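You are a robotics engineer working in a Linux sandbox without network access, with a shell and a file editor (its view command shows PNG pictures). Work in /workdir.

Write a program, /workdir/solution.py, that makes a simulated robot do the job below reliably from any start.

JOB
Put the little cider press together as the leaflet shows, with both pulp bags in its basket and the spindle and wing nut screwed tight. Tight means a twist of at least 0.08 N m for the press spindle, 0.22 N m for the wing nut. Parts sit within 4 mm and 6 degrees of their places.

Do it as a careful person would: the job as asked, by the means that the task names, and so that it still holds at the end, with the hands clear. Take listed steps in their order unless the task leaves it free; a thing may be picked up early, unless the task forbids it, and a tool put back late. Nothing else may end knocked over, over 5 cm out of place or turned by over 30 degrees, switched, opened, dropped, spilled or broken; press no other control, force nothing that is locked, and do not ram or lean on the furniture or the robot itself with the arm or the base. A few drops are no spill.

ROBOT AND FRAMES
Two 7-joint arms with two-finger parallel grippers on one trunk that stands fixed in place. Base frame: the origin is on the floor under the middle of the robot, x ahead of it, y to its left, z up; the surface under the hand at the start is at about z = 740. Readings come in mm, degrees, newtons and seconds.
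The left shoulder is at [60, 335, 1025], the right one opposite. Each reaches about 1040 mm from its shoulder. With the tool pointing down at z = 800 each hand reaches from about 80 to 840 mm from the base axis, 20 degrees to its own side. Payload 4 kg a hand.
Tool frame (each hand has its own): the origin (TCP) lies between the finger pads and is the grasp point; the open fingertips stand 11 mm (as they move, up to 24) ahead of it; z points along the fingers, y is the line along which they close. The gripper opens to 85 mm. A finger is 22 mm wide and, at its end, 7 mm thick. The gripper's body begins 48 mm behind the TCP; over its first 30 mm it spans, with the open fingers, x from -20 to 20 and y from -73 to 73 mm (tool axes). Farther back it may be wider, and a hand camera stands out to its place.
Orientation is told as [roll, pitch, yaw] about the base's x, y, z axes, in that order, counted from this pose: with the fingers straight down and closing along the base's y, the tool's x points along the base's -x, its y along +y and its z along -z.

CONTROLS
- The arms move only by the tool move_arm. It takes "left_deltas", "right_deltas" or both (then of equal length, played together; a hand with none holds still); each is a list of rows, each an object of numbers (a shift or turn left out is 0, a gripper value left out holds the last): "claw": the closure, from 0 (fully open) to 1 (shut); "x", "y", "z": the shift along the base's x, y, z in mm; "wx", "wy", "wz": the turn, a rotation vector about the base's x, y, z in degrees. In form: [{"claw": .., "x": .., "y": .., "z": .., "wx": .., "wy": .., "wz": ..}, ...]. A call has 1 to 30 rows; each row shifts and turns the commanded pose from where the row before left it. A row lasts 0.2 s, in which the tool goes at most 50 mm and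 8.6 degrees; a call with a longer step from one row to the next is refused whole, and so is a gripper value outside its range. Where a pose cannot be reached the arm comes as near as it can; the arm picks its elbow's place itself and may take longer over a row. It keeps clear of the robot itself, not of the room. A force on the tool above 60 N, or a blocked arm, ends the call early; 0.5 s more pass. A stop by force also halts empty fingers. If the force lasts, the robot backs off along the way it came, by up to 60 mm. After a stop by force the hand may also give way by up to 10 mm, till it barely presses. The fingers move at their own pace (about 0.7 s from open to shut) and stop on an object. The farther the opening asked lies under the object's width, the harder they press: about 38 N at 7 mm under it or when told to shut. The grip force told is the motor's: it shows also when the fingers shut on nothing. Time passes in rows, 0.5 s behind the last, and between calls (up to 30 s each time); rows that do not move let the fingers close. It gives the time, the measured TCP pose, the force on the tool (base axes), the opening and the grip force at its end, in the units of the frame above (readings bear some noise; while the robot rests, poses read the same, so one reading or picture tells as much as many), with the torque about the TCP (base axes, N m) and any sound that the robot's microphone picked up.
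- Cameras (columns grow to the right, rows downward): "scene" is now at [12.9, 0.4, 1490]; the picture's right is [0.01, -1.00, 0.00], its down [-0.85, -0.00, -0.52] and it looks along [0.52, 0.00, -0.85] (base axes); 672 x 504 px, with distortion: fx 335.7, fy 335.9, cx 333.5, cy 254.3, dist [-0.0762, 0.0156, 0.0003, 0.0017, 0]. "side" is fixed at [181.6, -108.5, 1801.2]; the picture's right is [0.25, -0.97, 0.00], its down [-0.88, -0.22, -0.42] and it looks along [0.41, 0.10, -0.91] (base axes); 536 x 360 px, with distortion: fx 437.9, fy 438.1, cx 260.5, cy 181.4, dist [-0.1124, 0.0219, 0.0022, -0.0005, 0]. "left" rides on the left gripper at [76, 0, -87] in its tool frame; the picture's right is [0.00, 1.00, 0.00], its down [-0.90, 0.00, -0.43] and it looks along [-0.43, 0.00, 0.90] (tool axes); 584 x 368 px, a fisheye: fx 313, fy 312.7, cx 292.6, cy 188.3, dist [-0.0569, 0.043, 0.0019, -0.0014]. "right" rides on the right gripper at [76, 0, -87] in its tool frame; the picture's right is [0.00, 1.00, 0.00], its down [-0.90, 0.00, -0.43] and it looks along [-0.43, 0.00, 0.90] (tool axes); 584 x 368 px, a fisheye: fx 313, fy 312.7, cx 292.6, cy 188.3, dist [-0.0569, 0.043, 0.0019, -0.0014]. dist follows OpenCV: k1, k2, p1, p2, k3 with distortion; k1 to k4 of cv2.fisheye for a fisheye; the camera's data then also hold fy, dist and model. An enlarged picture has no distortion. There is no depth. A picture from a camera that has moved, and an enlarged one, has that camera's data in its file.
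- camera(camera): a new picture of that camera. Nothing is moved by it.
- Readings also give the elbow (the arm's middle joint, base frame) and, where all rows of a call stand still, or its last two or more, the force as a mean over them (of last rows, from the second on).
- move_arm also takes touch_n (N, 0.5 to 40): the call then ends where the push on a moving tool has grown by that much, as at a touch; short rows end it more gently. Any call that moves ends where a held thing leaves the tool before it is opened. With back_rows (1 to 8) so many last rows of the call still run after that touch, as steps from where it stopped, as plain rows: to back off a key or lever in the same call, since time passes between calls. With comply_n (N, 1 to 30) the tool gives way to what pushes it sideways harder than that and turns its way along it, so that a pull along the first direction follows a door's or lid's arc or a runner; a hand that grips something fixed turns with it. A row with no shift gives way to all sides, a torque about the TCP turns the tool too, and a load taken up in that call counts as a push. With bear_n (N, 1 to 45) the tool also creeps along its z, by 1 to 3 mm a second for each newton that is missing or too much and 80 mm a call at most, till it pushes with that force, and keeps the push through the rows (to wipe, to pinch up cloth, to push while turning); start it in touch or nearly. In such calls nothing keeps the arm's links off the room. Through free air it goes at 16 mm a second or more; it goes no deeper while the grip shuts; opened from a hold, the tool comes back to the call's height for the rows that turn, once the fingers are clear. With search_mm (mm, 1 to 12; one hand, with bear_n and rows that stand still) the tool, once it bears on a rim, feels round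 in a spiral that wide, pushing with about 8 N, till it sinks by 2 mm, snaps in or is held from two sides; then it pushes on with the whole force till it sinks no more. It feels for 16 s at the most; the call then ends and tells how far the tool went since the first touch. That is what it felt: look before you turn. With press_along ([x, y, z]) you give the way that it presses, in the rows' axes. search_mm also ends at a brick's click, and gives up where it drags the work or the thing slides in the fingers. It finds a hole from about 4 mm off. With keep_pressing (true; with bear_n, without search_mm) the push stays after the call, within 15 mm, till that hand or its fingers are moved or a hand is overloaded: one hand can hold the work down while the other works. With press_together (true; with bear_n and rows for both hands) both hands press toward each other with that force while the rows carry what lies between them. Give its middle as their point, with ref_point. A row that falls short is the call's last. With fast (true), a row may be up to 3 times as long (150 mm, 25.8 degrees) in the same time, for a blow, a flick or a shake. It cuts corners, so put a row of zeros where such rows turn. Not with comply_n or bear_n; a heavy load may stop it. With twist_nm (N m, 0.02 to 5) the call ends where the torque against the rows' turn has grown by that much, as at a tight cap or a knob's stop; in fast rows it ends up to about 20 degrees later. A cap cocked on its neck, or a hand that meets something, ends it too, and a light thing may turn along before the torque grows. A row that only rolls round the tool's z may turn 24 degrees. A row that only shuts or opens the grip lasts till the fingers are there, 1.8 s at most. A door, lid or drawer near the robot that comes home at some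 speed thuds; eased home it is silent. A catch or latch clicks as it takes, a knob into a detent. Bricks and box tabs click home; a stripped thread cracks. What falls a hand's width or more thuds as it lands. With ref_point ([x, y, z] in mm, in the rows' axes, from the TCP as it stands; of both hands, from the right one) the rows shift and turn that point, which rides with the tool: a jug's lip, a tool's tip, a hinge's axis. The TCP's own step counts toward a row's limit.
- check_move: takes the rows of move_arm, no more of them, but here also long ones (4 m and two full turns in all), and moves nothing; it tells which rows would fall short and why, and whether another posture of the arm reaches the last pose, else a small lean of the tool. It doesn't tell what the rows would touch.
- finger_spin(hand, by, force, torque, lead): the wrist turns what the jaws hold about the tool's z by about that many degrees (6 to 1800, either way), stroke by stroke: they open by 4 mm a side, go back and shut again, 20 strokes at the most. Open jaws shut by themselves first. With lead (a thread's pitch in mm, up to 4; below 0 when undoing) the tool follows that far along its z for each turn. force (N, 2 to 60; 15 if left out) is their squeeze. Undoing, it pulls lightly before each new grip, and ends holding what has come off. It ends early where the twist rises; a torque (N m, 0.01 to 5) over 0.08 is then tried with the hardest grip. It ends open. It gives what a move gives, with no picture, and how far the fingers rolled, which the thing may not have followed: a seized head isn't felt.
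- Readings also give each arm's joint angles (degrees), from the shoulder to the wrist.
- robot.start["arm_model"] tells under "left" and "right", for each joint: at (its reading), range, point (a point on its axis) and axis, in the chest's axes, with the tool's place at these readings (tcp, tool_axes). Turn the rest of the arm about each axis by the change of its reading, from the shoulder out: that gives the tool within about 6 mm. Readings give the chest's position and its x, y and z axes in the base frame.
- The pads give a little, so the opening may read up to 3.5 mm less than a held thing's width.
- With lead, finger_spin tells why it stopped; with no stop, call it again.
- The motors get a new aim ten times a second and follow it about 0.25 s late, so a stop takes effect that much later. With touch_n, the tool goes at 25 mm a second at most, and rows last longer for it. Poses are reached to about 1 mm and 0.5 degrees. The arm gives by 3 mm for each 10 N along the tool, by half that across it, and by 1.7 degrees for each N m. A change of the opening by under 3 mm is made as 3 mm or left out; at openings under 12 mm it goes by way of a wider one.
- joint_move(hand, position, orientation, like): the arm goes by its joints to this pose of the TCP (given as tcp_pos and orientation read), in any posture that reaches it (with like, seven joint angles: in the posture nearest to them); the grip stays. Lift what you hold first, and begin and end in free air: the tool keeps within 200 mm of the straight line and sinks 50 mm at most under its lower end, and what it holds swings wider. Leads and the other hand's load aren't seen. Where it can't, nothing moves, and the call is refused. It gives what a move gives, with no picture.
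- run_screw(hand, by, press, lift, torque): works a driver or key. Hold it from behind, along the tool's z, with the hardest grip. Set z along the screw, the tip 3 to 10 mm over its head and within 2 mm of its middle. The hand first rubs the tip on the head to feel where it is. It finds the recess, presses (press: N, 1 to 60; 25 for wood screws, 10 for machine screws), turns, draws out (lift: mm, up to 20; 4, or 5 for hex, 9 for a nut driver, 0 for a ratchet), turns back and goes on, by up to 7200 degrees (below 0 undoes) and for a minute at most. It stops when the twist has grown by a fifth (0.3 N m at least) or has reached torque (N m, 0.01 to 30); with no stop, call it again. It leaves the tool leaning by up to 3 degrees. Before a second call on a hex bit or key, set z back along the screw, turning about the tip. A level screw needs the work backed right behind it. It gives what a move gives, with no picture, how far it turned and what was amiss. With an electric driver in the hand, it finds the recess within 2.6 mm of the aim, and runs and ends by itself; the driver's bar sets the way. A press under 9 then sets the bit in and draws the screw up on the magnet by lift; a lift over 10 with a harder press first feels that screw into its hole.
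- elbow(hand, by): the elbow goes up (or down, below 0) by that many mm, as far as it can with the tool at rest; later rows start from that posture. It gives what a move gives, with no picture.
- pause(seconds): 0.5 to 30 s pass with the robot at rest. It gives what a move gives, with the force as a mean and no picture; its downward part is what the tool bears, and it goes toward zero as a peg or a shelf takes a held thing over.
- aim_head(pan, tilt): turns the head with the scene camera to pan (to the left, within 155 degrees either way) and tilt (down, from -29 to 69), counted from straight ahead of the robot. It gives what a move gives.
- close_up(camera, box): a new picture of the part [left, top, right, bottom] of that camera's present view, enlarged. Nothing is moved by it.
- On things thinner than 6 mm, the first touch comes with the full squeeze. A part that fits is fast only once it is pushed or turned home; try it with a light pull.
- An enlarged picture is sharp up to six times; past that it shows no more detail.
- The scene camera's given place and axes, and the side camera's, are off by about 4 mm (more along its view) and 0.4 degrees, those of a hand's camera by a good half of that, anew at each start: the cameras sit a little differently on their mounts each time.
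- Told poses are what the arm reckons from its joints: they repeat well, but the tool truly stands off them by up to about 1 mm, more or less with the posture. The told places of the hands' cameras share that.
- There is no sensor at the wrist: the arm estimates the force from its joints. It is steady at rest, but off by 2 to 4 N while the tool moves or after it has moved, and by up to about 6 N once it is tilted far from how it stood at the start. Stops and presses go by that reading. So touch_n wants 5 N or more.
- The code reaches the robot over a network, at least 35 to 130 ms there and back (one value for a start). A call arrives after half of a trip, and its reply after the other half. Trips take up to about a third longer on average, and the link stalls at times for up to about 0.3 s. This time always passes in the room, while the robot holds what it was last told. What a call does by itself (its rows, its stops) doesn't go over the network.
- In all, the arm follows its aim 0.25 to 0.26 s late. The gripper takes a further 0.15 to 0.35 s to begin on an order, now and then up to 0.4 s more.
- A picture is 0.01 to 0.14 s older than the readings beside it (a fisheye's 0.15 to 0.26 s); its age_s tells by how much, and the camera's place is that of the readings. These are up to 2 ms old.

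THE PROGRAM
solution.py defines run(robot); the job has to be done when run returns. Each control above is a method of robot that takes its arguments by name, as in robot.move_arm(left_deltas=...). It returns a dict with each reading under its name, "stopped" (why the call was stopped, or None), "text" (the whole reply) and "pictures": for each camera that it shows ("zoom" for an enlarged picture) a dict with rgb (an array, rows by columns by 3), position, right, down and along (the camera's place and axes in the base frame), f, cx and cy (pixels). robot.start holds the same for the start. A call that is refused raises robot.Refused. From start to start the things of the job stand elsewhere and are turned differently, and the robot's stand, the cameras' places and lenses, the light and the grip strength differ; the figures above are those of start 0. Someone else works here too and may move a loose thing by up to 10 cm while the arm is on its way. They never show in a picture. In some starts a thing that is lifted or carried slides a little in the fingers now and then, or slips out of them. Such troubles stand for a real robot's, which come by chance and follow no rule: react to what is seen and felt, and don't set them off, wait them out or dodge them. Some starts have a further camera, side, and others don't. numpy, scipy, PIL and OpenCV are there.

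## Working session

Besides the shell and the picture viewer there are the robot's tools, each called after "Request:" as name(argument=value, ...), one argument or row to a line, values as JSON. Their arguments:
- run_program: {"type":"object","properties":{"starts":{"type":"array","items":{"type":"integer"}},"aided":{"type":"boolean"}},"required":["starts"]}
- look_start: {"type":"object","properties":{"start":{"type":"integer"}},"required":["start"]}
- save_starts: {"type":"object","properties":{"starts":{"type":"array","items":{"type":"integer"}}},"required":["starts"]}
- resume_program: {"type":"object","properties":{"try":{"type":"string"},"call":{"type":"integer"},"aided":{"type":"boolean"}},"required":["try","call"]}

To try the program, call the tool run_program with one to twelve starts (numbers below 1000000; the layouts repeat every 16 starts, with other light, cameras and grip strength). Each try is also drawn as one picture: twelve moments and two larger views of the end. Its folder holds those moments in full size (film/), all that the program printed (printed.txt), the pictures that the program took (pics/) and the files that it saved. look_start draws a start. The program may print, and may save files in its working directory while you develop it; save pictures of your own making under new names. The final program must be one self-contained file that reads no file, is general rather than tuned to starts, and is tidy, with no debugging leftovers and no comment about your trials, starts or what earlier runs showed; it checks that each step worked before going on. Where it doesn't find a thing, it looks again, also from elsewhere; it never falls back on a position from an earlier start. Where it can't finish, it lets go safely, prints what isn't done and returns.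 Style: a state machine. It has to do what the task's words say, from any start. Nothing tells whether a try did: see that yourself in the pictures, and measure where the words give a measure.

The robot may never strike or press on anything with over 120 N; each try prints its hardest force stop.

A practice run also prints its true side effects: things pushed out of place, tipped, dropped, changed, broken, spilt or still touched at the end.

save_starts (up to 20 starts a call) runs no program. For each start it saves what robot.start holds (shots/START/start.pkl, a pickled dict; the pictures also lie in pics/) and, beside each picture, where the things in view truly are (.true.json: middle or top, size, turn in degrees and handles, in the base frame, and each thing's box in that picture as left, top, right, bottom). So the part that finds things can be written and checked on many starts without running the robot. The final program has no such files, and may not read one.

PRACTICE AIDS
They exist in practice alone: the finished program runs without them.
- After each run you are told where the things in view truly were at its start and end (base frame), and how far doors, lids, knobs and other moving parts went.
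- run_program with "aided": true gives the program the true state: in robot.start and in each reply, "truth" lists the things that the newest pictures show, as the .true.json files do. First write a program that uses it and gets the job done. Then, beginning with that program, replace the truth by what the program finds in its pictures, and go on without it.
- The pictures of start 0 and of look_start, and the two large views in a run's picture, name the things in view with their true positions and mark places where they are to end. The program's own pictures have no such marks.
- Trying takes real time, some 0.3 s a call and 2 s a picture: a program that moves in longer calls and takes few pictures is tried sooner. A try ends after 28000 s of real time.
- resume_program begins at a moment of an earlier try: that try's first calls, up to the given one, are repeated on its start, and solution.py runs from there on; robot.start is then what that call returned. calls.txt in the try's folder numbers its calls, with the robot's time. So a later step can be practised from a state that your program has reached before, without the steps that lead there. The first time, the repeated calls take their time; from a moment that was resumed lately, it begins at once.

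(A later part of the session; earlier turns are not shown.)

```bash
cd /workdir; wc -l src/*.py dev/*.py; cat dev/e14.py; cat dev/mk.sh; cat dev/wrap.py
```

```text
   240 src/a_geom.py
   215 src/b_vision.py
   191 src/c_parts.py
   247 src/d_arm.py
   216 src/e_search.py
   250 src/f_bench.py
   545 src/g_job.py
   112 dev/base.py
    42 dev/dbg.py
    23 dev/e1.py
     8 dev/e10.py
     8 dev/e11.py
    37 dev/e12.py
    28 dev/e13.py
     9 dev/e14.py
    38 dev/e2.py
    15 dev/e3.py
    29 dev/e4.py
    38 dev/e5.py
    40 dev/e6.py
    12 dev/e7.py
    10 dev/e8.py
     8 dev/e9.py
    73 dev/fake.py
    32 dev/gen.py
     8 dev/m.py
    22 dev/rect.py
    13 dev/res.py
    33 dev/t1.py
    26 dev/t2.py
    13 dev/t3.py
     5 dev/t4.py
    16 dev/t5.py
    15 dev/t6.py
    11 dev/t7.py
    11 dev/t8.py
    16 dev/t9.py
    62 dev/vis.py
   136 dev/wrap.py
  2853 total

def run(robot):
    instrument(); job=Job(robot); B=job.bench; L=job.link
    st=State.SURVEY
    while st is not State.CHOOSE: st=getattr(job,st.name.lower())()
    B.steps=B.steps[2:]+B.steps[:2]
    global STOP_AT; STOP_AT=('CHOOSE',lambda j:j.bench.open_seats()[0][0].kind is BOARD)
    global MAXTR; MAXTR=2
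    job.run(st)
#!/bin/bash
# usage: mk.sh [statefile] [extra python line]
cd /workdir; cat src/[a-z]_*.py dev/dbg.py dev/wrap.py > solution.py
if [ -n "$1" ]; then n=$(basename $1 | cut -c3-6 | sed 's/^0*//'); echo "RESUME=($n,'$(base64 -w0 $1)')" >> solution.py; echo "resume at call $n"; fi
[ -n "$2" ] && echo "$2" >> solution.py
python3 -m pyflakes solution.py 2>/dev/null | head; python3 -c "import solution"

# ======== dev wrapper
import time as _time, io as _io, base64 as _b64, sys as _sys
KINDS={k.name:k for k in (PAN,LEAFLET,RACK,HOLDER,STAVE,HOOP,SPINDLE,BAG,BOARD,BLOCK,WASHER,NUT)}
_n={'calls':0,'pic':0,'t0':_time.time()}
import builtins as _bi
def print(*a,**k):
    k.pop('flush',None)
    with open('log.txt','a') as f: _bi.print(*a,file=f,**k)
    if str(a[0]).startswith(('Trouble','Not done','The press','pan','TIME','WATCH')): _bi.print('#%d'%_n['calls'],*a,**k)
def _dump(job,state):
    class P(_pk.Pickler):
        def persistent_id(s,o):
            if isinstance(o,Kind): return ('K',o.name)
            if isinstance(o,Link): return ('L',)
            if isinstance(o,View): return ('V',)
            if isinstance(o,type) and o.__name__ in globals() and o.__module__==Pose.__module__: return ('C',o.__name__)
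    def enc(o,memo):
        if id(o) in memo: return ('ref',memo[id(o)])
        if isinstance(o,Kind): return ('K',o.name)
        if isinstance(o,Link): return ('L',)
        if isinstance(o,(View,Exception)): return None
        if isinstance(o,list): return ('list',[enc(x,memo) for x in o])
        if isinstance(o,tuple): return ('tuple',[enc(x,memo) for x in o])
        if isinstance(o,(Job,Bench,Arm,Thing,Pose,Stance,Plan,Seat,Grip)):
            memo[id(o)]=n=len(memo); return ('obj',n,type(o).__name__,{k:enc(v,memo) for k,v in o.__dict__.items() if k!='lens'})
        return ('raw',o)
    _pk.dump((state.name,enc(job,{})),open('st%04d_%s.pk'%(_n['calls'],state.name),'wb'))
def _load(data,link):
    name,tree=_pk.loads(data); memo={}
    def dec(t):
        if t is None: return None
        k=t[0]
        if k=='ref': return memo[t[1]]
        if k=='K': return KINDS[t[1]]
        if k=='L': return link
        if k=='list': return [dec(x) for x in t[1]]
        if k=='tuple': return tuple(dec(x) for x in t[1])
        if k=='raw': return t[1]
        c=globals()[t[2]]; o=memo[t[1]]=c.__new__(c)
        for a,v in t[3].items(): o.__dict__[a]=dec(v)
        return o
    return State[name],dec(tree)
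def _rel(a,b):
    e=a.inverse()*b; return '%s %s'%(rnd(e.p),rnd(turn_vector(e.R)))
def cmp(link,th,own=False):
    t=tr(link,th.kind.name.split()[-1],th.middle) if th.kind in (STAVE,HOOP,BAG,BOARD,BLOCK) else None
    if not t: return ''
    return 'TRUE-est %s yaw %.0f tilt %.0f/%.1f'%(rnd((th.pose.R.T if own else np.eye(3))@(np.array(t[0])-th.middle),1 if own else 0),wrap(t[1]+90*(th.kind is STAVE)-th.pose.yaw,th.kind.period or 1),t[2],th.pose.tilt)
_seen={}
def _new(e):
    import re; k=re.sub(r'[-\d.]+','',e); _seen[k]=_seen.get(k,0)+1
    return _seen[k]<2 or any(w in e.lower() for w in ('sound','thud','crack','heard','click','rolled','since'))
def instrument():
    watchdog(90); last={}
    inner=Link.call
    def call(self,name,**a):
        if _time.time()-_n['t0']>LIMIT_S: print('TIME LIMIT'); raise SystemExit
        _n['calls']+=1; r=inner(self,name,**a); last['link']=self
        if a.get('twist_nm'): h='left' if 'left_deltas' in a else 'right'; print('      #%d twist T%s z%.1f'%(_n['calls'],r[h+'_wrist_torque'],r[h+'_tcp_pos'][2]))
        ex=[e for e in extra(self) if e and not e.startswith(('stopped in row','ran ')) and 'of its own' not in e and _new(e)]
        if r.get('stopped') or ex:
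            h='left' if 'left_deltas' in a or a.get('hand')=='left' else 'right'
            print('      #%d stop[%s] %s F%s T%s z%.1f %s'%(_n['calls'],h[0],str(r.get('stopped'))[:50],r.get(h+'_wrist_force'),r.get(h+'_wrist_torque'),r[h+'_tcp_pos'][2],str(ex)[:200] if ex else ''))
        return r
    Link.call=call
    g=globals(); fit0=fit
    def fit_(view,prisms,pose,*a,**k):
        r=fit0(view,prisms,pose,*a,**k); fn=_sys._getframe(1).f_code.co_name
        if fn in('sight','look_at_pan'):
            print('      #%d %s %s q%.2f'%(_n['calls'],fn,_rel(pose,r[0]),r[1])); keep('v%04d_%s'%(_n['calls'],fn),view,(prisms,r[0]))
        if fn=='attempt': last['v']=view; last.setdefault('q',[]).append(round(r[1],2))
        return r
    g['fit']=fit_
    lal=Job.look_at_load
    def look_at_load(self,arm,*a):
        b=arm.hold; last.clear(); lal(self,arm,*a); v=last['v']; L=arm.load; piv=Pose.at(z=10)
        e=piv.inverse()*L.local*b.inverse()*piv
        print('      #%d load %s %s q%s %s'%(_n['calls'],rnd(e.p),rnd(turn_vector(e.R)),(last['q'][0],max(last['q']),len(last['q'])),cmp(self.link,L))); keep('v%04d_load'%_n['calls'],v,(L.kind.shape,v.tool*L.local),(L.kind.shape,v.tool*b))
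    Job.look_at_load=look_at_load
    ms=match_seated
    def ms_(view,kind,place,axis):
        p,q=ms(view,kind,place,axis); L=last['link']
        print('      #%d seated %s %s q%.2f %s'%(_n['calls'],kind.name,_rel(place,p),q,cmp(L,Thing(kind,place),True))); keep('v%04d_check'%_n['calls'],view,(kind.shape,p),(kind.shape,place)); return p,q
    g['match_seated']=ms_
    find0=Search.find
    def find(self,kind,**k):
        t,s=find0(self,kind,**k)
        if hasattr(self.view,'tool'):
            print('      #%d find %s %.2f %s'%(_n['calls'],kind.name,s,t and ps(t.pose))); keep('v%04d_find'%_n['calls'],self.view,*([(kind.shape,t.pose)] if t else []))
        else: last.setdefault('sv',[]).append('%s %.2f'%(kind.name[-6:],s))
        return t,s
    Search.find=find
    sv=Bench.survey
    def survey(self,view):
        last['sv']=[]; sv(self,view); print('      survey',', '.join(last['sv'])); keep('v%04d_survey'%_n['calls'],view,*[(t.kind.shape,t.pose) for t in self.things])
    Bench.survey=survey
    mp=match_pan
    def match_pan_(view,shape,pose,*a):
        p,q=mp(view,shape,pose,*a); print('      #%d pan %s q%.2f'%(_n['calls'],ps(p),q)); keep('v%04d_pan'%_n['calls'],view,(shape,p)); return p,q
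    g['match_pan']=match_pan_
    for st in State:
        if st is State.END: continue
        def make(st,f):
            def w(self):
                _dump(self,st); P=self.plan
                if st is not State.CHOOSE: print('#%d t%.0f r%.0f %s %s'%(_n['calls'],self.link.readings['t'],_time.time()-_n['t0'],st.name,'%s %s %s'%(P.part.kind.name,P.arm.name,ps(P.part.pose)) if P and st is State.PICK else ''),flush=True)
                _n['tr']=_n.get('tr',0)+(st is State.RECOVER)
                if _n['tr']>MAXTR: return State.END
                if st.name==STOP_AT[0] and STOP_AT[1](self): return State.END
                r=f(self)
                if st is State.CALIBRATE: print('      level %.1f pan %s shift %s mounts %s'%(self.bench.level,ps(self.bench.pan.pose),rnd(self.scene_shift),[rnd(a.mount,2) for a in self.arms]))
                return r
            return w
        setattr(Job,st.name.lower(),make(st,getattr(Job,st.name.lower())))
    lo=Job.lower
    def lower(self,force):
        r=lo(self,force); print('      lower',r,rnd(self.offset())); return r
    Job.lower=lower
MAXTR=99; LIMIT_S=5400; STOP_AT=(None,None); RESUME=None
def run(robot):
    instrument()
    if RESUME:
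        st=dict(robot.start); st.update(robot.pause(seconds=0.5)); pics={}
        for c in ('left','right'): pics.update(robot.camera(camera=c)['pictures'])
        st['pictures']=pics; _n['calls']=RESUME[0]+3
        class RB:
            start=st; Refused=robot.Refused
            def __getattr__(s,n): return getattr(robot,n)
        fresh=Job(RB()); state,job=_load(_b64.b64decode(RESUME[1]),fresh.link)
        for o,f in [(job,fresh),(job.bench,fresh.bench)]+list(zip(job.arms,fresh.arms)):
            for k,v in f.__dict__.items(): o.__dict__.setdefault(k,v)
        if state is not State.SURVEY: job.bench.overview=job.overview()
        job.run(state)
    else: job=Job(robot); job.run()
    print('pan',job.bench.pan and ps(job.bench.pan.pose),'calls',_n['calls'],'t',job.link.readings['t'],'real %.0f'%(_time.time()-_n['t0']))
```

```bash
cd /workdir; cat src/a_geom.py src/b_vision.py src/c_parts.py
```

```text
"""Puts the little cider press together as its leaflet shows.

Lengths are in mm, angles in degrees, forces in N. Places are in the robot's base frame.
"""
import copy
import enum
import functools
import itertools
from dataclasses import dataclass, replace

import cv2
import numpy as np
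from scipy.spatial.transform import Rotation

# ---------------------------------------------------------------- geometry

UP = np.array([0.0, 0.0, 1.0])


def vec(*values):
    return np.array(values, float)


def norm(v):
    return float(np.linalg.norm(v))


def unit(v):
    v = np.asarray(v, float)
    return v / np.maximum(np.linalg.norm(v, axis=-1, keepdims=True), 1e-9)


def turn(rotation_vector):
    return Rotation.from_rotvec(rotation_vector, degrees=True).as_matrix()


def turn_vector(matrix):
    return Rotation.from_matrix(matrix).as_rotvec(degrees=True)


def turn_z(angle):
    c, s = np.cos(np.radians(angle)), np.sin(np.radians(angle))
    return np.array([[c, -s, 0], [s, c, 0], [0, 0, 1]])


def heading(angle):
    return turn_z(angle)[:, 0]


def bearing(v):
    return float(np.degrees(np.arctan2(v[1], v[0])))


def wrap(angle, period=360):
    return (angle + period / 2) % period - period / 2


def angle_between(a, b):
    return float(np.degrees(np.arccos(np.clip(unit(a) @ unit(b), -1, 1))))


def flat(v):
    return vec(v[0], v[1], 0)


def swing(a, b):
    """The shortest rotation, as a vector, that takes direction a to direction b."""
    return unit(np.cross(a, b)) * angle_between(a, b)


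def ramp(x, zero_at, one_at):
    return np.clip((x - zero_at) / (one_at - zero_at), 0, 1)


class Pose:
    """A rigid frame: origin p and axes R."""

    def __init__(self, p=(0, 0, 0), R=np.eye(3)):
        self.p, self.R = np.array(p, float), np.array(R, float)

    @staticmethod
    def at(x=0, y=0, z=0, yaw=0):
        return Pose((x, y, z), turn_z(yaw))

    def __mul__(self, other):
        return Pose(self(other.p), self.R @ other.R)

    def __call__(self, points):
        return np.asarray(points, float) @ self.R.T + self.p

    def inverse(self):
        return Pose(-self.p @ self.R, self.R.T)

    def shifted(self, by):
        return Pose(self.p + by, self.R)

    def nudged(self, step):
        """Shifted by step[:3] and turned about its origin by step[3:], both in its own axes."""
        return self * Pose(step[:3], turn(step[3:]))

    def turned_about(self, point, rotation_vector):
        rotation = turn(rotation_vector)
        return Pose(point + rotation @ (self.p - point), rotation @ self.R)

    @property
    def yaw(self):
        return bearing(turn(swing(self.R[:, 2], UP)) @ self.R[:, 0])

    @property
    def tilt(self):
        return angle_between(self.R[:, 2], UP)


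def rectangle(x0, x1, y0, y1):
    return np.array([[x0, y0], [x1, y0], [x1, y1], [x0, y1]], float)


def arc(radius, start, end, count):
    a = np.radians(np.linspace(start, end, count))
    return radius * np.c_[np.cos(a), np.sin(a)]


def circle(radius, count=48):
    return arc(radius, 0, 360, count + 1)[:-1]


def turned(outline, angle):
    return outline @ turn_z(angle)[:2, :2].T


@dataclass(eq=False)
class Prism:
    """A convex outline drawn out from z0 to z1, with points a step apart on its edges, at most so many on one.

    A hole hides nothing, nor does a prism that is not solid; a mute one has no edges to look for. With creases the
    whole rim of the top counts. The contrast, if known, is the way in which the tones drop at its edges.
    """
    outline: np.ndarray
    z0: float
    z1: float
    step: float = 3.0
    most: int = 1000
    hole: bool = False
    solid: bool = True
    mute: bool = False
    foot: bool = True
    creases: bool = False
    contrast: tuple = (0, 0, 0)

    def __post_init__(self):
        self.outline = np.array(self.outline, float)
        self.solid, self.foot = self.solid and not self.hole, self.foot and not self.hole
        self.levels = np.linspace(self.z0, self.z1, 1 + min(round((self.z1 - self.z0) / self.step), self.most))[1:-1]
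        sides = np.roll(self.outline, -1, 0) - self.outline
        lengths = np.linalg.norm(sides, axis=1).clip(None, self.most * self.step)
        self.normals = unit(sides[:, ::-1] * [1, -1]) * (-1 if self.hole else 1)
        ends = np.cumsum(lengths)
        along = np.arange(self.step / 2, ends[-1], self.step)
        self.side = np.searchsorted(ends, along)
        share = 1 - (ends[self.side] - along) / lengths[self.side]
        self.rim = self.outline[self.side] + sides[self.side] * share[:, None]
        self.planes = np.vstack([np.c_[self.normals, np.zeros(len(sides)), (self.normals * self.outline).sum(1)],
                                 [0, 0, 1, self.z1], [0, 0, -1, -self.z0]])
        self.corners = np.vstack([np.c_[self.outline, np.full(len(sides), z)] for z in (self.z0, self.z1)])

    def placed(self, pose, **changes):
        """The prism, standing upright at a pose."""
        return replace(self, outline=turned(self.outline, pose.yaw) + pose.p[:2],
                       z0=self.z0 + pose.p[2], z1=self.z1 + pose.p[2], **changes)

    def contour(self, eye):
        """Rows of point, tangent, outward direction and contrast along the outline that the eye sees."""
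        faces = ((eye[:2] - self.outline) * self.normals).sum(1) > 0
        rows = []
        for z, up in [(self.z1, 1)] + [(self.z0, -1)] * self.foot:
            use = (faces[self.side] != (up * (eye[2] - z) > 0)) | (self.creases and up > 0)
            n, one = self.normals[self.side[use]], np.ones(use.sum())
            rows.append(np.c_[self.rim[use], z * one, -n[:, 1], n[:, 0], 0 * one, n, up * one])
        if self.foot:
            for i in np.flatnonzero(faces != np.roll(faces, 1)):
                rest = np.r_[UP, self.normals[i] + self.normals[i - 1], 0]
                rows += [np.r_[self.outline[i], z, rest] for z in self.levels]
        rows = np.vstack(rows)
        return np.c_[rows, np.tile(self.contrast, (len(rows), 1))]

    def hides(self, points, eye, margin=-0.4):
        depth = points @ self.planes[:, :3].T - self.planes[:, 3] - margin
        rate = (eye - points) @ self.planes[:, :3].T
        t = -depth / np.where(np.abs(rate) < 1e-9, 1e-9, rate)
        return np.where(rate < 0, t, 0).max(1).clip(0) < np.where(rate >= 0, t, 1).min(1).clip(None, 1)

    def distance(self, points):
        """Roughly how far the points lie outside."""
        depth = points @ self.planes[:, :3].T - self.planes[:, 3]
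        return np.hypot(depth[:, :-2].max(1).clip(0), depth[:, -2:].max(1).clip(0))


def skin(prisms, step):
    """Points on the surface of the prisms, about a step apart."""
    points = []
    for prism in prisms:
        rim = Prism(prism.outline, 0, 1, step).rim
        rim = np.vstack([rim, prism.outline]) if len(prism.outline) < 8 else rim
        low, high = prism.outline.min(0), prism.outline.max(0)
        cap = np.mgrid[low[0] + step:high[0]:step, low[1] + step:high[1]:step].reshape(2, -1).T
        cap = cap[prism.distance(np.c_[cap, np.full(len(cap), prism.z0)]) == 0]
        levels = np.linspace(prism.z0, prism.z1, 2 + int((prism.z1 - prism.z0) / step))
        points += [np.c_[rim, np.full(len(rim), z)] for z in levels]
        points += [np.c_[cap, np.full(len(cap), z)] for z in (prism.z0, prism.z1)]
    return np.vstack(points)


def around(point, radius, rise=0.0):
    """Points that span a drum about a point."""
    ring = np.c_[circle(radius, 8), np.zeros(8)] + point
    return np.vstack([ring, ring + UP * rise])


def margin_round(points, margin):
    """The points, each shifted by the margin along every axis and back."""
    return (points[:, None] + margin * np.vstack([np.eye(3), -np.eye(3)])).reshape(-1, 3)


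def hidden(bodies, points, eye, margin=-0.4):
    """Which points lie behind one of the bodies, each a pair of prisms and pose."""
    mask = np.zeros(len(points), bool)
    for prisms, pose in bodies:
        back = pose.inverse()
        local, local_eye = back(points), back(eye)
        for prism in prisms:
            if prism.solid:
                mask |= prism.hides(local, local_eye, margin)
    return mask


def contour(prisms, pose, eye):
    """The visible outline of a shape in its own frame: points, tangents, outward directions and contrasts."""
    local_eye = pose.inverse()(eye)
    rows = np.vstack([prism.contour(local_eye) for prism in prisms if not prism.mute])
    return np.hsplit(rows[~hidden([(prisms, Pose())], rows[:, :3], local_eye)], 4)

# ---------------------------------------------------------------- pictures

NO_MOUNT_ERROR = np.zeros(6)


class View:
    """A picture with its camera. The frame's axes are the picture's right, down and depth.

    Screens are bodies that hide what lies behind them. Twins are the same view with the hand elsewhere; an edge
    counts only if they show it too, as they do for a thing in the fingers.
    """

    def __init__(self, picture, mount=NO_MOUNT_ERROR, screens=()):
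        axes = np.array([picture["right"], picture["down"], picture["along"]], float).T
        self.told = Pose(picture["position"], Rotation.from_matrix(axes).as_matrix())
        self.frame = self.told.nudged(mount)
        self.focal = vec(picture["f"], picture.get("fy", picture["f"]))
        self.middle = vec(picture["cx"], picture["cy"])
        self.model, self.dist = picture.get("model"), picture.get("dist")
        self.rgb = np.asarray(picture["rgb"])
        self.size = vec(self.rgb.shape[1], self.rgb.shape[0])
        self.screens, self.twins = list(screens), []
        self.cache = {}

    @property
    def eye(self):
        return self.frame.p

    def project(self, points, frame=None):
        frame = frame or self.frame
        local = (np.asarray(points, float) - frame.p) @ frame.R
        xy = local[..., :2] / np.maximum(local[..., 2:], 1e-3)
        r = np.linalg.norm(xy, axis=-1, keepdims=True) + 1e-9
        if self.model == "fisheye":
            a = np.arctan(r)
            xy = xy / r * a * (1 + sum(k * a ** (2 * i + 2) for i, k in enumerate(self.dist)))
        elif self.model:
            k1, k2, p1, p2, k3 = self.dist
            x, y, r = xy[..., :1], xy[..., 1:], r.clip(0, 1.8)
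            xy = xy * (1 + k1 * r ** 2 + k2 * r ** 4 + k3 * r ** 6) + np.concatenate(
                [2 * p1 * x * y + p2 * (r * r + 2 * x * x), p1 * (r * r + 2 * y * y) + 2 * p2 * x * y], -1)
        return xy * self.focal + self.middle

    def on_level(self, pixels, z):
        """Where the rays of an enlarged picture's pixels meet the height z."""
        xy = (np.asarray(pixels, float) - self.middle) / self.focal
        rays = np.concatenate([xy, np.ones_like(xy[..., :1])], -1) @ self.frame.R.T
        return self.eye + rays * ((z - self.eye[2]) / rays[..., 2:])

    def pixels_per_mm(self, point):
        return self.focal[0] / max((point - self.eye) @ self.frame.R[:, 2], 1)

    def inside(self, pixels, margin=2):
        return ((pixels >= margin) & (pixels <= self.size - 1 - margin)).all(-1)

    def shows(self, points):
        return self.inside(self.project(points)) & ~hidden(self.screens, points, self.eye, 1.5)

    def tones(self):
        """Lightness, warmth and redness, on a scale that shade and exposure only shift."""
        if "tones" not in self.cache:
            smooth = cv2.GaussianBlur(self.rgb.astype(np.float32), (0, 0), 1.0)
            r, g, b = np.moveaxis(np.log(smooth + 12), 2, 0)
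            self.cache["tones"] = np.dstack([0.4 * r + 0.45 * g + 0.15 * b, r - b, r - g])
        return self.cache["tones"]

    def colours(self):
        """The three tones, counted from those of the grey table."""
        if "colours" not in self.cache:
            tones = self.tones()[::4, ::4].reshape(-1, 3)
            tones = tones[tones[:, 0] > np.percentile(tones[:, 0], 85) - 0.7]
            grey = tones[tones[:, 1] < np.percentile(tones[:, 1], 15) + 0.1]
            self.cache["colours"] = np.moveaxis(self.tones() - np.median(grey, 0), 2, 0)
        return self.cache["colours"]

    def clutter(self, spots, radius):
        """How sharp the edges are that the picture shows within a radius of each spot."""
        if "edges" not in self.cache:
            slopes = np.gradient(cv2.GaussianBlur(self.tones(), (0, 0), 1.5), axis=(0, 1))
            self.cache["edges"] = cv2.dilate(np.linalg.norm(np.dstack(slopes), axis=2), np.ones((11, 11)))
        disc = np.vstack([np.c_[circle(share * radius, 20), np.zeros(20)] for share in (0.2, 0.4, 0.6, 0.8, 1)])
        return sample(self.cache["edges"], self.project(spots[:, None] + disc)).max(1)

    def reduced(self, factor):
        """The same enlarged picture with fewer pixels."""
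        view = copy.copy(self)
        view.rgb = cv2.resize(self.rgb, None, fx=factor, fy=factor, interpolation=cv2.INTER_AREA)
        view.focal, view.middle = self.focal * factor, (self.middle + 0.5) * factor - 0.5
        view.size, view.cache = vec(*view.rgb.shape[1::-1]), {}
        return view

    def silhouette(self, prisms, pose, corner=(0, 0), size=None):
        """The pixels that a shape covers, in the whole picture or in a part of it."""
        mask = np.zeros(np.array(self.size if size is None else size, int)[::-1], np.uint8)
        for prism in prisms:
            pixels = (self.project(pose(prism.corners)) - corner).clip(-9000, 9000)
            cv2.fillConvexPoly(mask, cv2.convexHull(np.round(pixels * 8).astype(np.int32)), 1, shift=3)
        return mask


def sample(image, pixels):
    """The image's values at an array of pixels whose last axis holds column and row."""
    points = pixels.reshape(-1, 2).astype(np.float32)
    padded = np.zeros((-(-max(len(points), 1) // 1024) * 1024, 2), np.float32)
    padded[:len(points)] = points
    values = cv2.remap(image, padded.reshape(-1, 1024, 2), None, cv2.INTER_LINEAR, borderMode=cv2.BORDER_REPLICATE)
    return values.reshape(len(padded), -1)[:len(points)].reshape(pixels.shape[:-1] + image.shape[2:])


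def edge_normals(view, pose, points, tangents, outward):
    """The pixels of outline points and the directions out of the shape there."""
    pixels = view.project(pose(points))
    normals = unit((view.project(pose(points + tangents)) - pixels)[:, ::-1] * [1, -1])
    side = ((view.project(pose(points + 0.5 * outward)) - pixels) * normals).sum(1)
    return pixels, normals * np.where(side < 0, -1, 1)[:, None]


def edge_strength(slopes, contrasts):
    """How much the changes of tones on the way out of a shape look like its edge."""
    known = (-slopes * contrasts).sum(-1).clip(0)
    return np.where(contrasts.any(-1), known, np.linalg.norm(slopes * vec(1, 1.3, 1.3), axis=-1))


class Edges:
    """The edges that a view shows near the outline of a shape, within reach mm."""

    def __init__(self, view, prisms, pose, reach, floor=0.012):
        outline = contour(prisms, pose, view.eye)
        use = view.shows(pose(outline[0]))
        self.count = len(use)
        points, tangents, outward, contrasts = (column[use] for column in outline)
        self.view, self.in_view = view, len(points)
        self.scale = view.pixels_per_mm(pose(points.mean(0)) if len(points) else pose.p)
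        pixels, normals = edge_normals(view, pose, points, tangents, outward)
        span = max(reach * self.scale, 2.0)
        offsets = np.arange(-np.ceil(span) - 1, np.ceil(span) + 1.1, 0.5)
        lines = pixels[:, None] + normals[:, None] * offsets[:, None]
        beside = normals[:, None, ::-1] * [1, -1]
        profiles = [sum(sample(twin.tones(), lines + k * beside) for k in (-3, -1.5, 0, 1.5, 3)) / 5
                    for twin in [view, *view.twins]]
        strength = edge_strength(np.gradient(profiles, 0.5, axis=2), contrasts[:, None]).min(0)
        before, here, after = strength[:, :-2], strength[:, 1:-1], strength[:, 2:]
        peaks = (here >= before) & (here > after) & (here > floor)
        best = (peaks * np.sqrt(here) * np.exp(-0.7 * (offsets[1:-1] / span) ** 2)).argmax(1)
        rows = np.arange(len(points))
        a, b, c, found = before[rows, best], here[rows, best], after[rows, best], peaks[rows, best]
        shift = offsets[best + 1] + 0.25 * (a - c) / np.minimum(a - 2 * b + c, -1e-9)
        self.points, self.normals = points[found], normals[found]
        self.pixels = (pixels + normals * shift[:, None])[found]
        self.weights = np.sqrt(np.minimum(b[found] / (4 * floor), 1))

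    def misses(self, pose, frame=None):
        """How far the shape's outline lies beside the edges, in mm."""
        return ((self.view.project(pose(self.points), frame) - self.pixels) * self.normals).sum(1) / self.scale


def solve(misses, spreads, softness, start=None):
    """The step that makes the misses small, heeding little those far over the softness.

    A spread is how far that part of the step may well go.
    """
    spreads = np.asarray(spreads, float)
    free = np.diag(spreads)[spreads > 0]
    x = np.zeros(len(free)) if start is None else start[spreads > 0] / spreads[spreads > 0]
    for _ in range(2):
        here = misses(x @ free)
        slopes = np.array([misses(x @ free + 0.001 * way) - here for way in free]) / 0.001
        base = here - x @ slopes
        for _ in range(12):
            weighted = slopes / (softness ** 2 + (base + x @ slopes) ** 2)
            x = np.linalg.solve(weighted @ slopes.T + np.eye(len(x)), -weighted @ base)
    return x @ free


ON_LEVEL = (20, 20, 0, 0, 0, 20)


def fit(view, prisms, pose, spreads=ON_LEVEL, reaches=(5, 3, 1.5, 0.8), pivot=None, unseen=None, swell=0.0):
    """Lays a shape's outline on the edges in a view. Gives the pose and the share of the outline that is met.

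    The spreads count in the pivot's frame, which is level and lies at the shape's origin unless given; swell is the
    spread of the outline itself. What is out of sight is left out of the share, or counts as met by the part unseen.
    """
    pivot = pivot or Pose(pose.p)
    local, step = pivot.inverse() * pose, None
    for reach in reaches:
        edges = Edges(view, prisms, pose, reach)
        if len(edges.points) < 8:
            return pose, 0.0
        step = solve(lambda s: (edges.misses(pivot.nudged(s[:6]) * local) + s[6]) * edges.weights,
                     (*spreads, swell), reach / 3, step)
        pose = pivot.nudged(step[:6]) * local
    met = edges.weights @ (np.abs(edges.misses(pose) + step[6]) < max(0.7, 1.3 / edges.scale))
    if unseen is None:
        return pose, float(met / max(edges.in_view, 0.25 * edges.count))
    return pose, float((met + unseen * (edges.count - edges.in_view)) / edges.count)


def best(fits):
    return max(fits, key=lambda result: result[1])


def mosaic(tiles):
    """One picture from enlarged pictures that a resting camera took."""
    f = min(tile["f"] for tile in tiles)
    scaled = [cv2.resize(np.asarray(t["rgb"]), None, fx=f / t["f"], fy=f / t["f"], interpolation=cv2.INTER_AREA)
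              for t in tiles]
    corners = np.array([np.round(0.5 - (vec(t["cx"], t["cy"]) + 0.5) * f / t["f"]) for t in tiles], int)
    low = corners.min(0)
    width, height = (corners + [image.shape[1::-1] for image in scaled]).max(0) - low
    rgb = np.zeros((height, width, 3), np.uint8)
    for (x, y), image in zip(corners - low, scaled):
        rgb[y:y + image.shape[0], x:x + image.shape[1]] = image
    return dict(tiles[0], rgb=rgb, f=f, fy=f, cx=-low[0], cy=-low[1])


# ---------------------------------------------------------------- the parts, each in its own frame with z = 0 at its foot

TOOL_DOWN = np.diag([-1.0, 1.0, -1.0])
SOCKET_RADIUS = 55.3
SOCKET_BEARINGS = [22.5 + 45 * k for k in range(8)]
PAN_FLOOR, PAN_TOP, HOOP_TOP, SPINDLE_TOP = 36.0, 54.0, 157.0, 204.5
SPINDLE_LENGTH = 182.0
BAG_FLAT, BAG_HEIGHT = -17.5, 104.0
ALL_ROUND = tuple(range(0, 360, 30))


def fingertip(opening):
    """How far the fingertips stand ahead of the TCP."""
    return float(np.interp(opening, [12, 25, 42, 64, 85], [24, 23.6, 22, 17.7, 11]))


@dataclass(frozen=True)
class Grip:
    """Where the fingertips meet a part, the hand's yaw there, and the part's width between the pads."""
    tip: tuple
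    yaw: float
    width: float
    gap: float = 8.0

    @property
    def opening(self):
        return self.width + 2 * self.gap

    @property
    def tool(self):
        """The tool in the part's frame."""
        return Pose(self.tip + UP * fingertip(self.width), turn_z(self.yaw) @ TOOL_DOWN)

    def centred(self, hold):
        """A part's pose in the tool's frame once the pads have turned and slid it into their middle."""
        tip, twist = hold(self.tip), wrap(bearing(hold.R[1]) - self.yaw - 90, 180)
        return hold.turned_about(tip, hold.R[:, 2] * twist).shifted(vec(0, -tip[1], 0))


def both_ways(tip, yaw, width, gap=8.0):
    return [Grip(tip, yaw + half_turn, width, gap) for half_turn in (0, 180)]


class Kind:
    """A sort of thing.

    shape is its outline and bulk the room it takes; paint tells how much a colour is like its own; it looks the
    same after a turn by period (0: it is round); grips serve to put it into the press, spare grips only to move it.
    """

    def __init__(self, name, shape, paint, period, bulk=None, grips=(), spare_grips=(), lift=15.0, rest=Pose()):
        self.name, self.shape, self.paint, self.period, self.rest = name, shape, paint, period, rest
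        self.grips, self.spare_grips, self.lift = list(grips), list(spare_grips), lift
        self.bulk = bulk or [prism for prism in shape if prism.solid]
        self.corners = np.vstack([prism.corners for prism in self.bulk])
        self.middle = (self.corners.min(0) + self.corners.max(0)) / 2
        self.radius = float(np.linalg.norm(self.corners - self.middle, axis=1).max())
        self.skin = skin(self.bulk, 7)

    @property
    def turns(self):
        return tuple(range(0, 360, self.period)) if self.period else ALL_ROUND


def red_paint(light, warm, red):
    return ramp(red - 0.5 * warm, 0.12, 0.28)


def wood_paint(light, warm, red):
    return ramp(warm, 0.2, 0.4) * ramp(red - 0.5 * warm, 0.08, 0.02)


def pale_paint(light, warm, red):
    return ramp(warm, 0.08, 0.2) * ramp(warm, 0.85, 0.65) * ramp(red - 0.5 * warm, 0.02, -0.03)


def walnut_paint(light, warm, red):
    return ramp(warm, 0.1, 0.22) * ramp(red - 0.5 * warm, -0.05, -0.01) * ramp(red - 0.5 * warm, 0.25, 0.15)


def brass_paint(light, warm, red):
    return ramp(warm, 0.35, 0.7) * ramp(red - 0.5 * warm, -0.02, -0.1)


def iron_paint(light, warm, red):
    return ramp(light, -0.35, -0.65) * ramp(warm, 0.3, 0.15)


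SOCKETS = [Prism(turned(wall, angle), PAN_FLOOR, PAN_TOP, 2.5, foot=False, contrast=(1, 0, 0.5))
           for angle in SOCKET_BEARINGS for wall in (
    rectangle(60.7, 64.0, -20.2, 20.2), rectangle(46.6, 49.9, -17.2, 17.2),
    rectangle(49.9, 60.7, 17.6, 20.2), rectangle(49.9, 60.7, -20.2, -17.6))]
RIM = [Prism(circle(94, 96), 28, 52, 4, solid=False, contrast=(0, 0, 1.3))]
SPOUT = Prism(rectangle(-17, 17, -118, -93), 30, 46, contrast=(0, 0, 1.3))
RACK_SLOTS = [Pose.at(x, y, 6) for x in (27.5, -27.5) for y in (-75, -25, 25, 75)]
IN_HOLDER = Pose.at(z=4)

PAN = Kind("pan", RIM + [SPOUT], red_paint, 360, bulk=[Prism(circle(94, 24), 24, PAN_TOP), SPOUT])
LEAFLET = Kind("leaflet", [Prism([[0, 0], [170, 0], [158, 278]], -215, 215, 6)], None, 360,
               rest=Pose(R=turn([90, 0, 0])))
RACK = Kind("rack", [Prism(rectangle(-50, 50, -105, 105), 0, 26, 4)], wood_paint, 180)
HOLDER = Kind("spindle holder", [Prism(rectangle(-22, 22, -22, 22), 0, 40)], wood_paint, 90)
STAVE = Kind("stave", [Prism(rectangle(-5, 5, -17, 17), 0, 115.5, 1, most=12),
                       Prism(rectangle(-3.4, 3.4, -15.4, 15.4), 115.5, 118, 0.7, foot=False, creases=True, most=10)],
             wood_paint, 180, bulk=[Prism(rectangle(-5, 5, -17, 17), 0, 118)], grips=both_ways((0, 0, 88), 90, 10, 7), lift=28)
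HOOP = Kind("hoop", [Prism(circle(67.5, 72), 0, 18.5, 4, solid=False, creases=True),
                     Prism(circle(53.5, 72), 15, 18.5, 4, hole=True, creases=True)],
            iron_paint, 0,
            bulk=[Prism(turned(np.vstack([arc(67.5, -10, 10, 3), arc(53.5, 10, -10, 2)]), angle), 0, 18.5)
                  for angle in range(0, 360, 20)],
            grips=[grip for angle in ALL_ROUND
                   for grip in both_ways((*(60.5 * heading(angle))[:2], 7.5), angle + 90, 13.5)])
SPINDLE = Kind("spindle", [Prism(circle(7, 24), 13.5, SPINDLE_LENGTH - 2, 2), Prism(circle(5, 24), 3, SPINDLE_LENGTH, 2)],
               None, 0, grips=[Grip((0, 0, SPINDLE_LENGTH - 32), angle, 14, 10) for angle in ALL_ROUND], lift=42)
HALF_MOON = np.vstack([arc(43.6, -69.6, 69.6, 13) - [26.5, 0], [[-17, 34.5], [-17, -34.5]]])
BAG_TOP = [Prism(HALF_MOON, 100.5, 101.7, 2, contrast=(1, 0, 0))]
BAG = Kind("pulp bag", [Prism(HALF_MOON, 4, 101.7)], pale_paint, 360,
           bulk=[Prism(np.vstack([arc(44.5, -70, 70, 9) - [26.8, 0], [[-17.7, 35], [-17.7, -35]]]), 0, BAG_HEIGHT)],
           grips=both_ways((-9, 0, 80), 0, 82, 1.6), spare_grips=both_ways((0, 0, 78), 90, 35, 12))
BOARD = Kind("board", [Prism(arc(47.6, -88.8, 88.8, 25), 0, 12), Prism(rectangle(15.5, 45.5, -6, 6), 12, 27, 2)],
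             pale_paint, 360, grips=both_ways((31, 0, 14), 0, 12))
BLOCK = Kind("block", [Prism(rectangle(-28, 28, -11, 11), 0, 24, 2)], walnut_paint, 180,
             grips=both_ways((0, 0, 9), 90, 56, 7), spare_grips=both_ways((0, 0, 6), 0, 22, 10))
WASHER = Kind("washer", [Prism(circle(28.5), 0, 8, 2.5, solid=False, creases=True),
                         Prism(circle(9.3, 24), 7, 8, 2, hole=True, creases=True)],
              None, 0, bulk=[Prism(circle(28.5, 16), 0, 8)], grips=[Grip((0, 0, 1.8), angle, 57) for angle in ALL_ROUND])
NUT = Kind("wing nut", [Prism(circle(16, 36), 0, 24, 2), Prism(circle(7.2, 24), 12, 24, 2, hole=True)] + [
    Prism(turned(rectangle(inner, outer, -4.2, 4.2), angle), low, high, 2) for angle in (0, 180)
    for inner, outer, low, high in ((15, 27, 4, 27), (27, 39, 8, 32), (39, 50, 14, 34.5))],
    brass_paint, 180, grips=both_ways((0, 0, 6), 0, 32, 9))


def stocked_rack(slots):
    """The rack as it looks with staves in these slots."""
    staves = [Prism(rectangle(-5, 5, -17, 17) + slot.p[:2], 26, 123) for slot in slots]
    return Kind("rack", RACK.shape + staves, wood_paint, 180 if len(slots) == len(RACK_SLOTS) else 360)


@dataclass(eq=False)
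class Seat:
    """A part's place in the pan's frame.

    The part waits at hover above it, which it nears from the side if aside is given, and is let go at release.
    """
    kind: Kind
    pose: Pose
    hover: float
    release: float = 0.0
    aside: tuple = (0, 0, 0)


def leaflet_steps():
    """The seats in the leaflet's order; those of one step may be filled in any order."""
    return [
        [Seat(STAVE, Pose.at(yaw=angle) * Pose.at(SOCKET_RADIUS, 0, PAN_FLOOR), 22) for angle in SOCKET_BEARINGS],
        [Seat(HOOP, Pose.at(z=HOOP_TOP - 18.5), 22, release=8)],
        [Seat(SPINDLE, Pose.at(z=SPINDLE_TOP - SPINDLE_LENGTH), 36, release=11)],
        [Seat(BAG, Pose.at(27 * s, 0, PAN_FLOOR, 90 - 90 * s), 126, release=42.5, aside=(16 * s, 0, 0)) for s in (1, -1)],
        [Seat(BOARD, Pose.at(0.6 * s, 0, 140, 90 - 90 * s), 22, aside=(16 * s, 0, 0)) for s in (1, -1)],
        [Seat(BLOCK, Pose.at(0, 21.5 * s, 152), 20, aside=(0, 16 * s, 0)) for s in (1, -1)],
        [Seat(WASHER, Pose.at(z=176), 33)],
        [Seat(NUT, Pose.at(z=184), 25, release=17)]]


class Thing:
    """A thing at its place. With a carrier (the rack, the holder, the pan or a hand) it moves as that does."""

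    def __init__(self, kind, pose, carrier=None):
        self.kind, self.seat = kind, None
        self.put(pose, carrier)

    def put(self, pose, carrier=None):
        self.carrier, self.local = carrier, carrier.pose.inverse() * pose if carrier else pose

    @property
    def pose(self):
        return self.carrier.pose * self.local if self.carrier else self.local

    @property
    def middle(self):
        return self.pose(self.kind.middle)

    @property
    def corners(self):
        return self.pose(self.kind.corners)

    @property
    def body(self):
        return self.kind.bulk, self.pose
```

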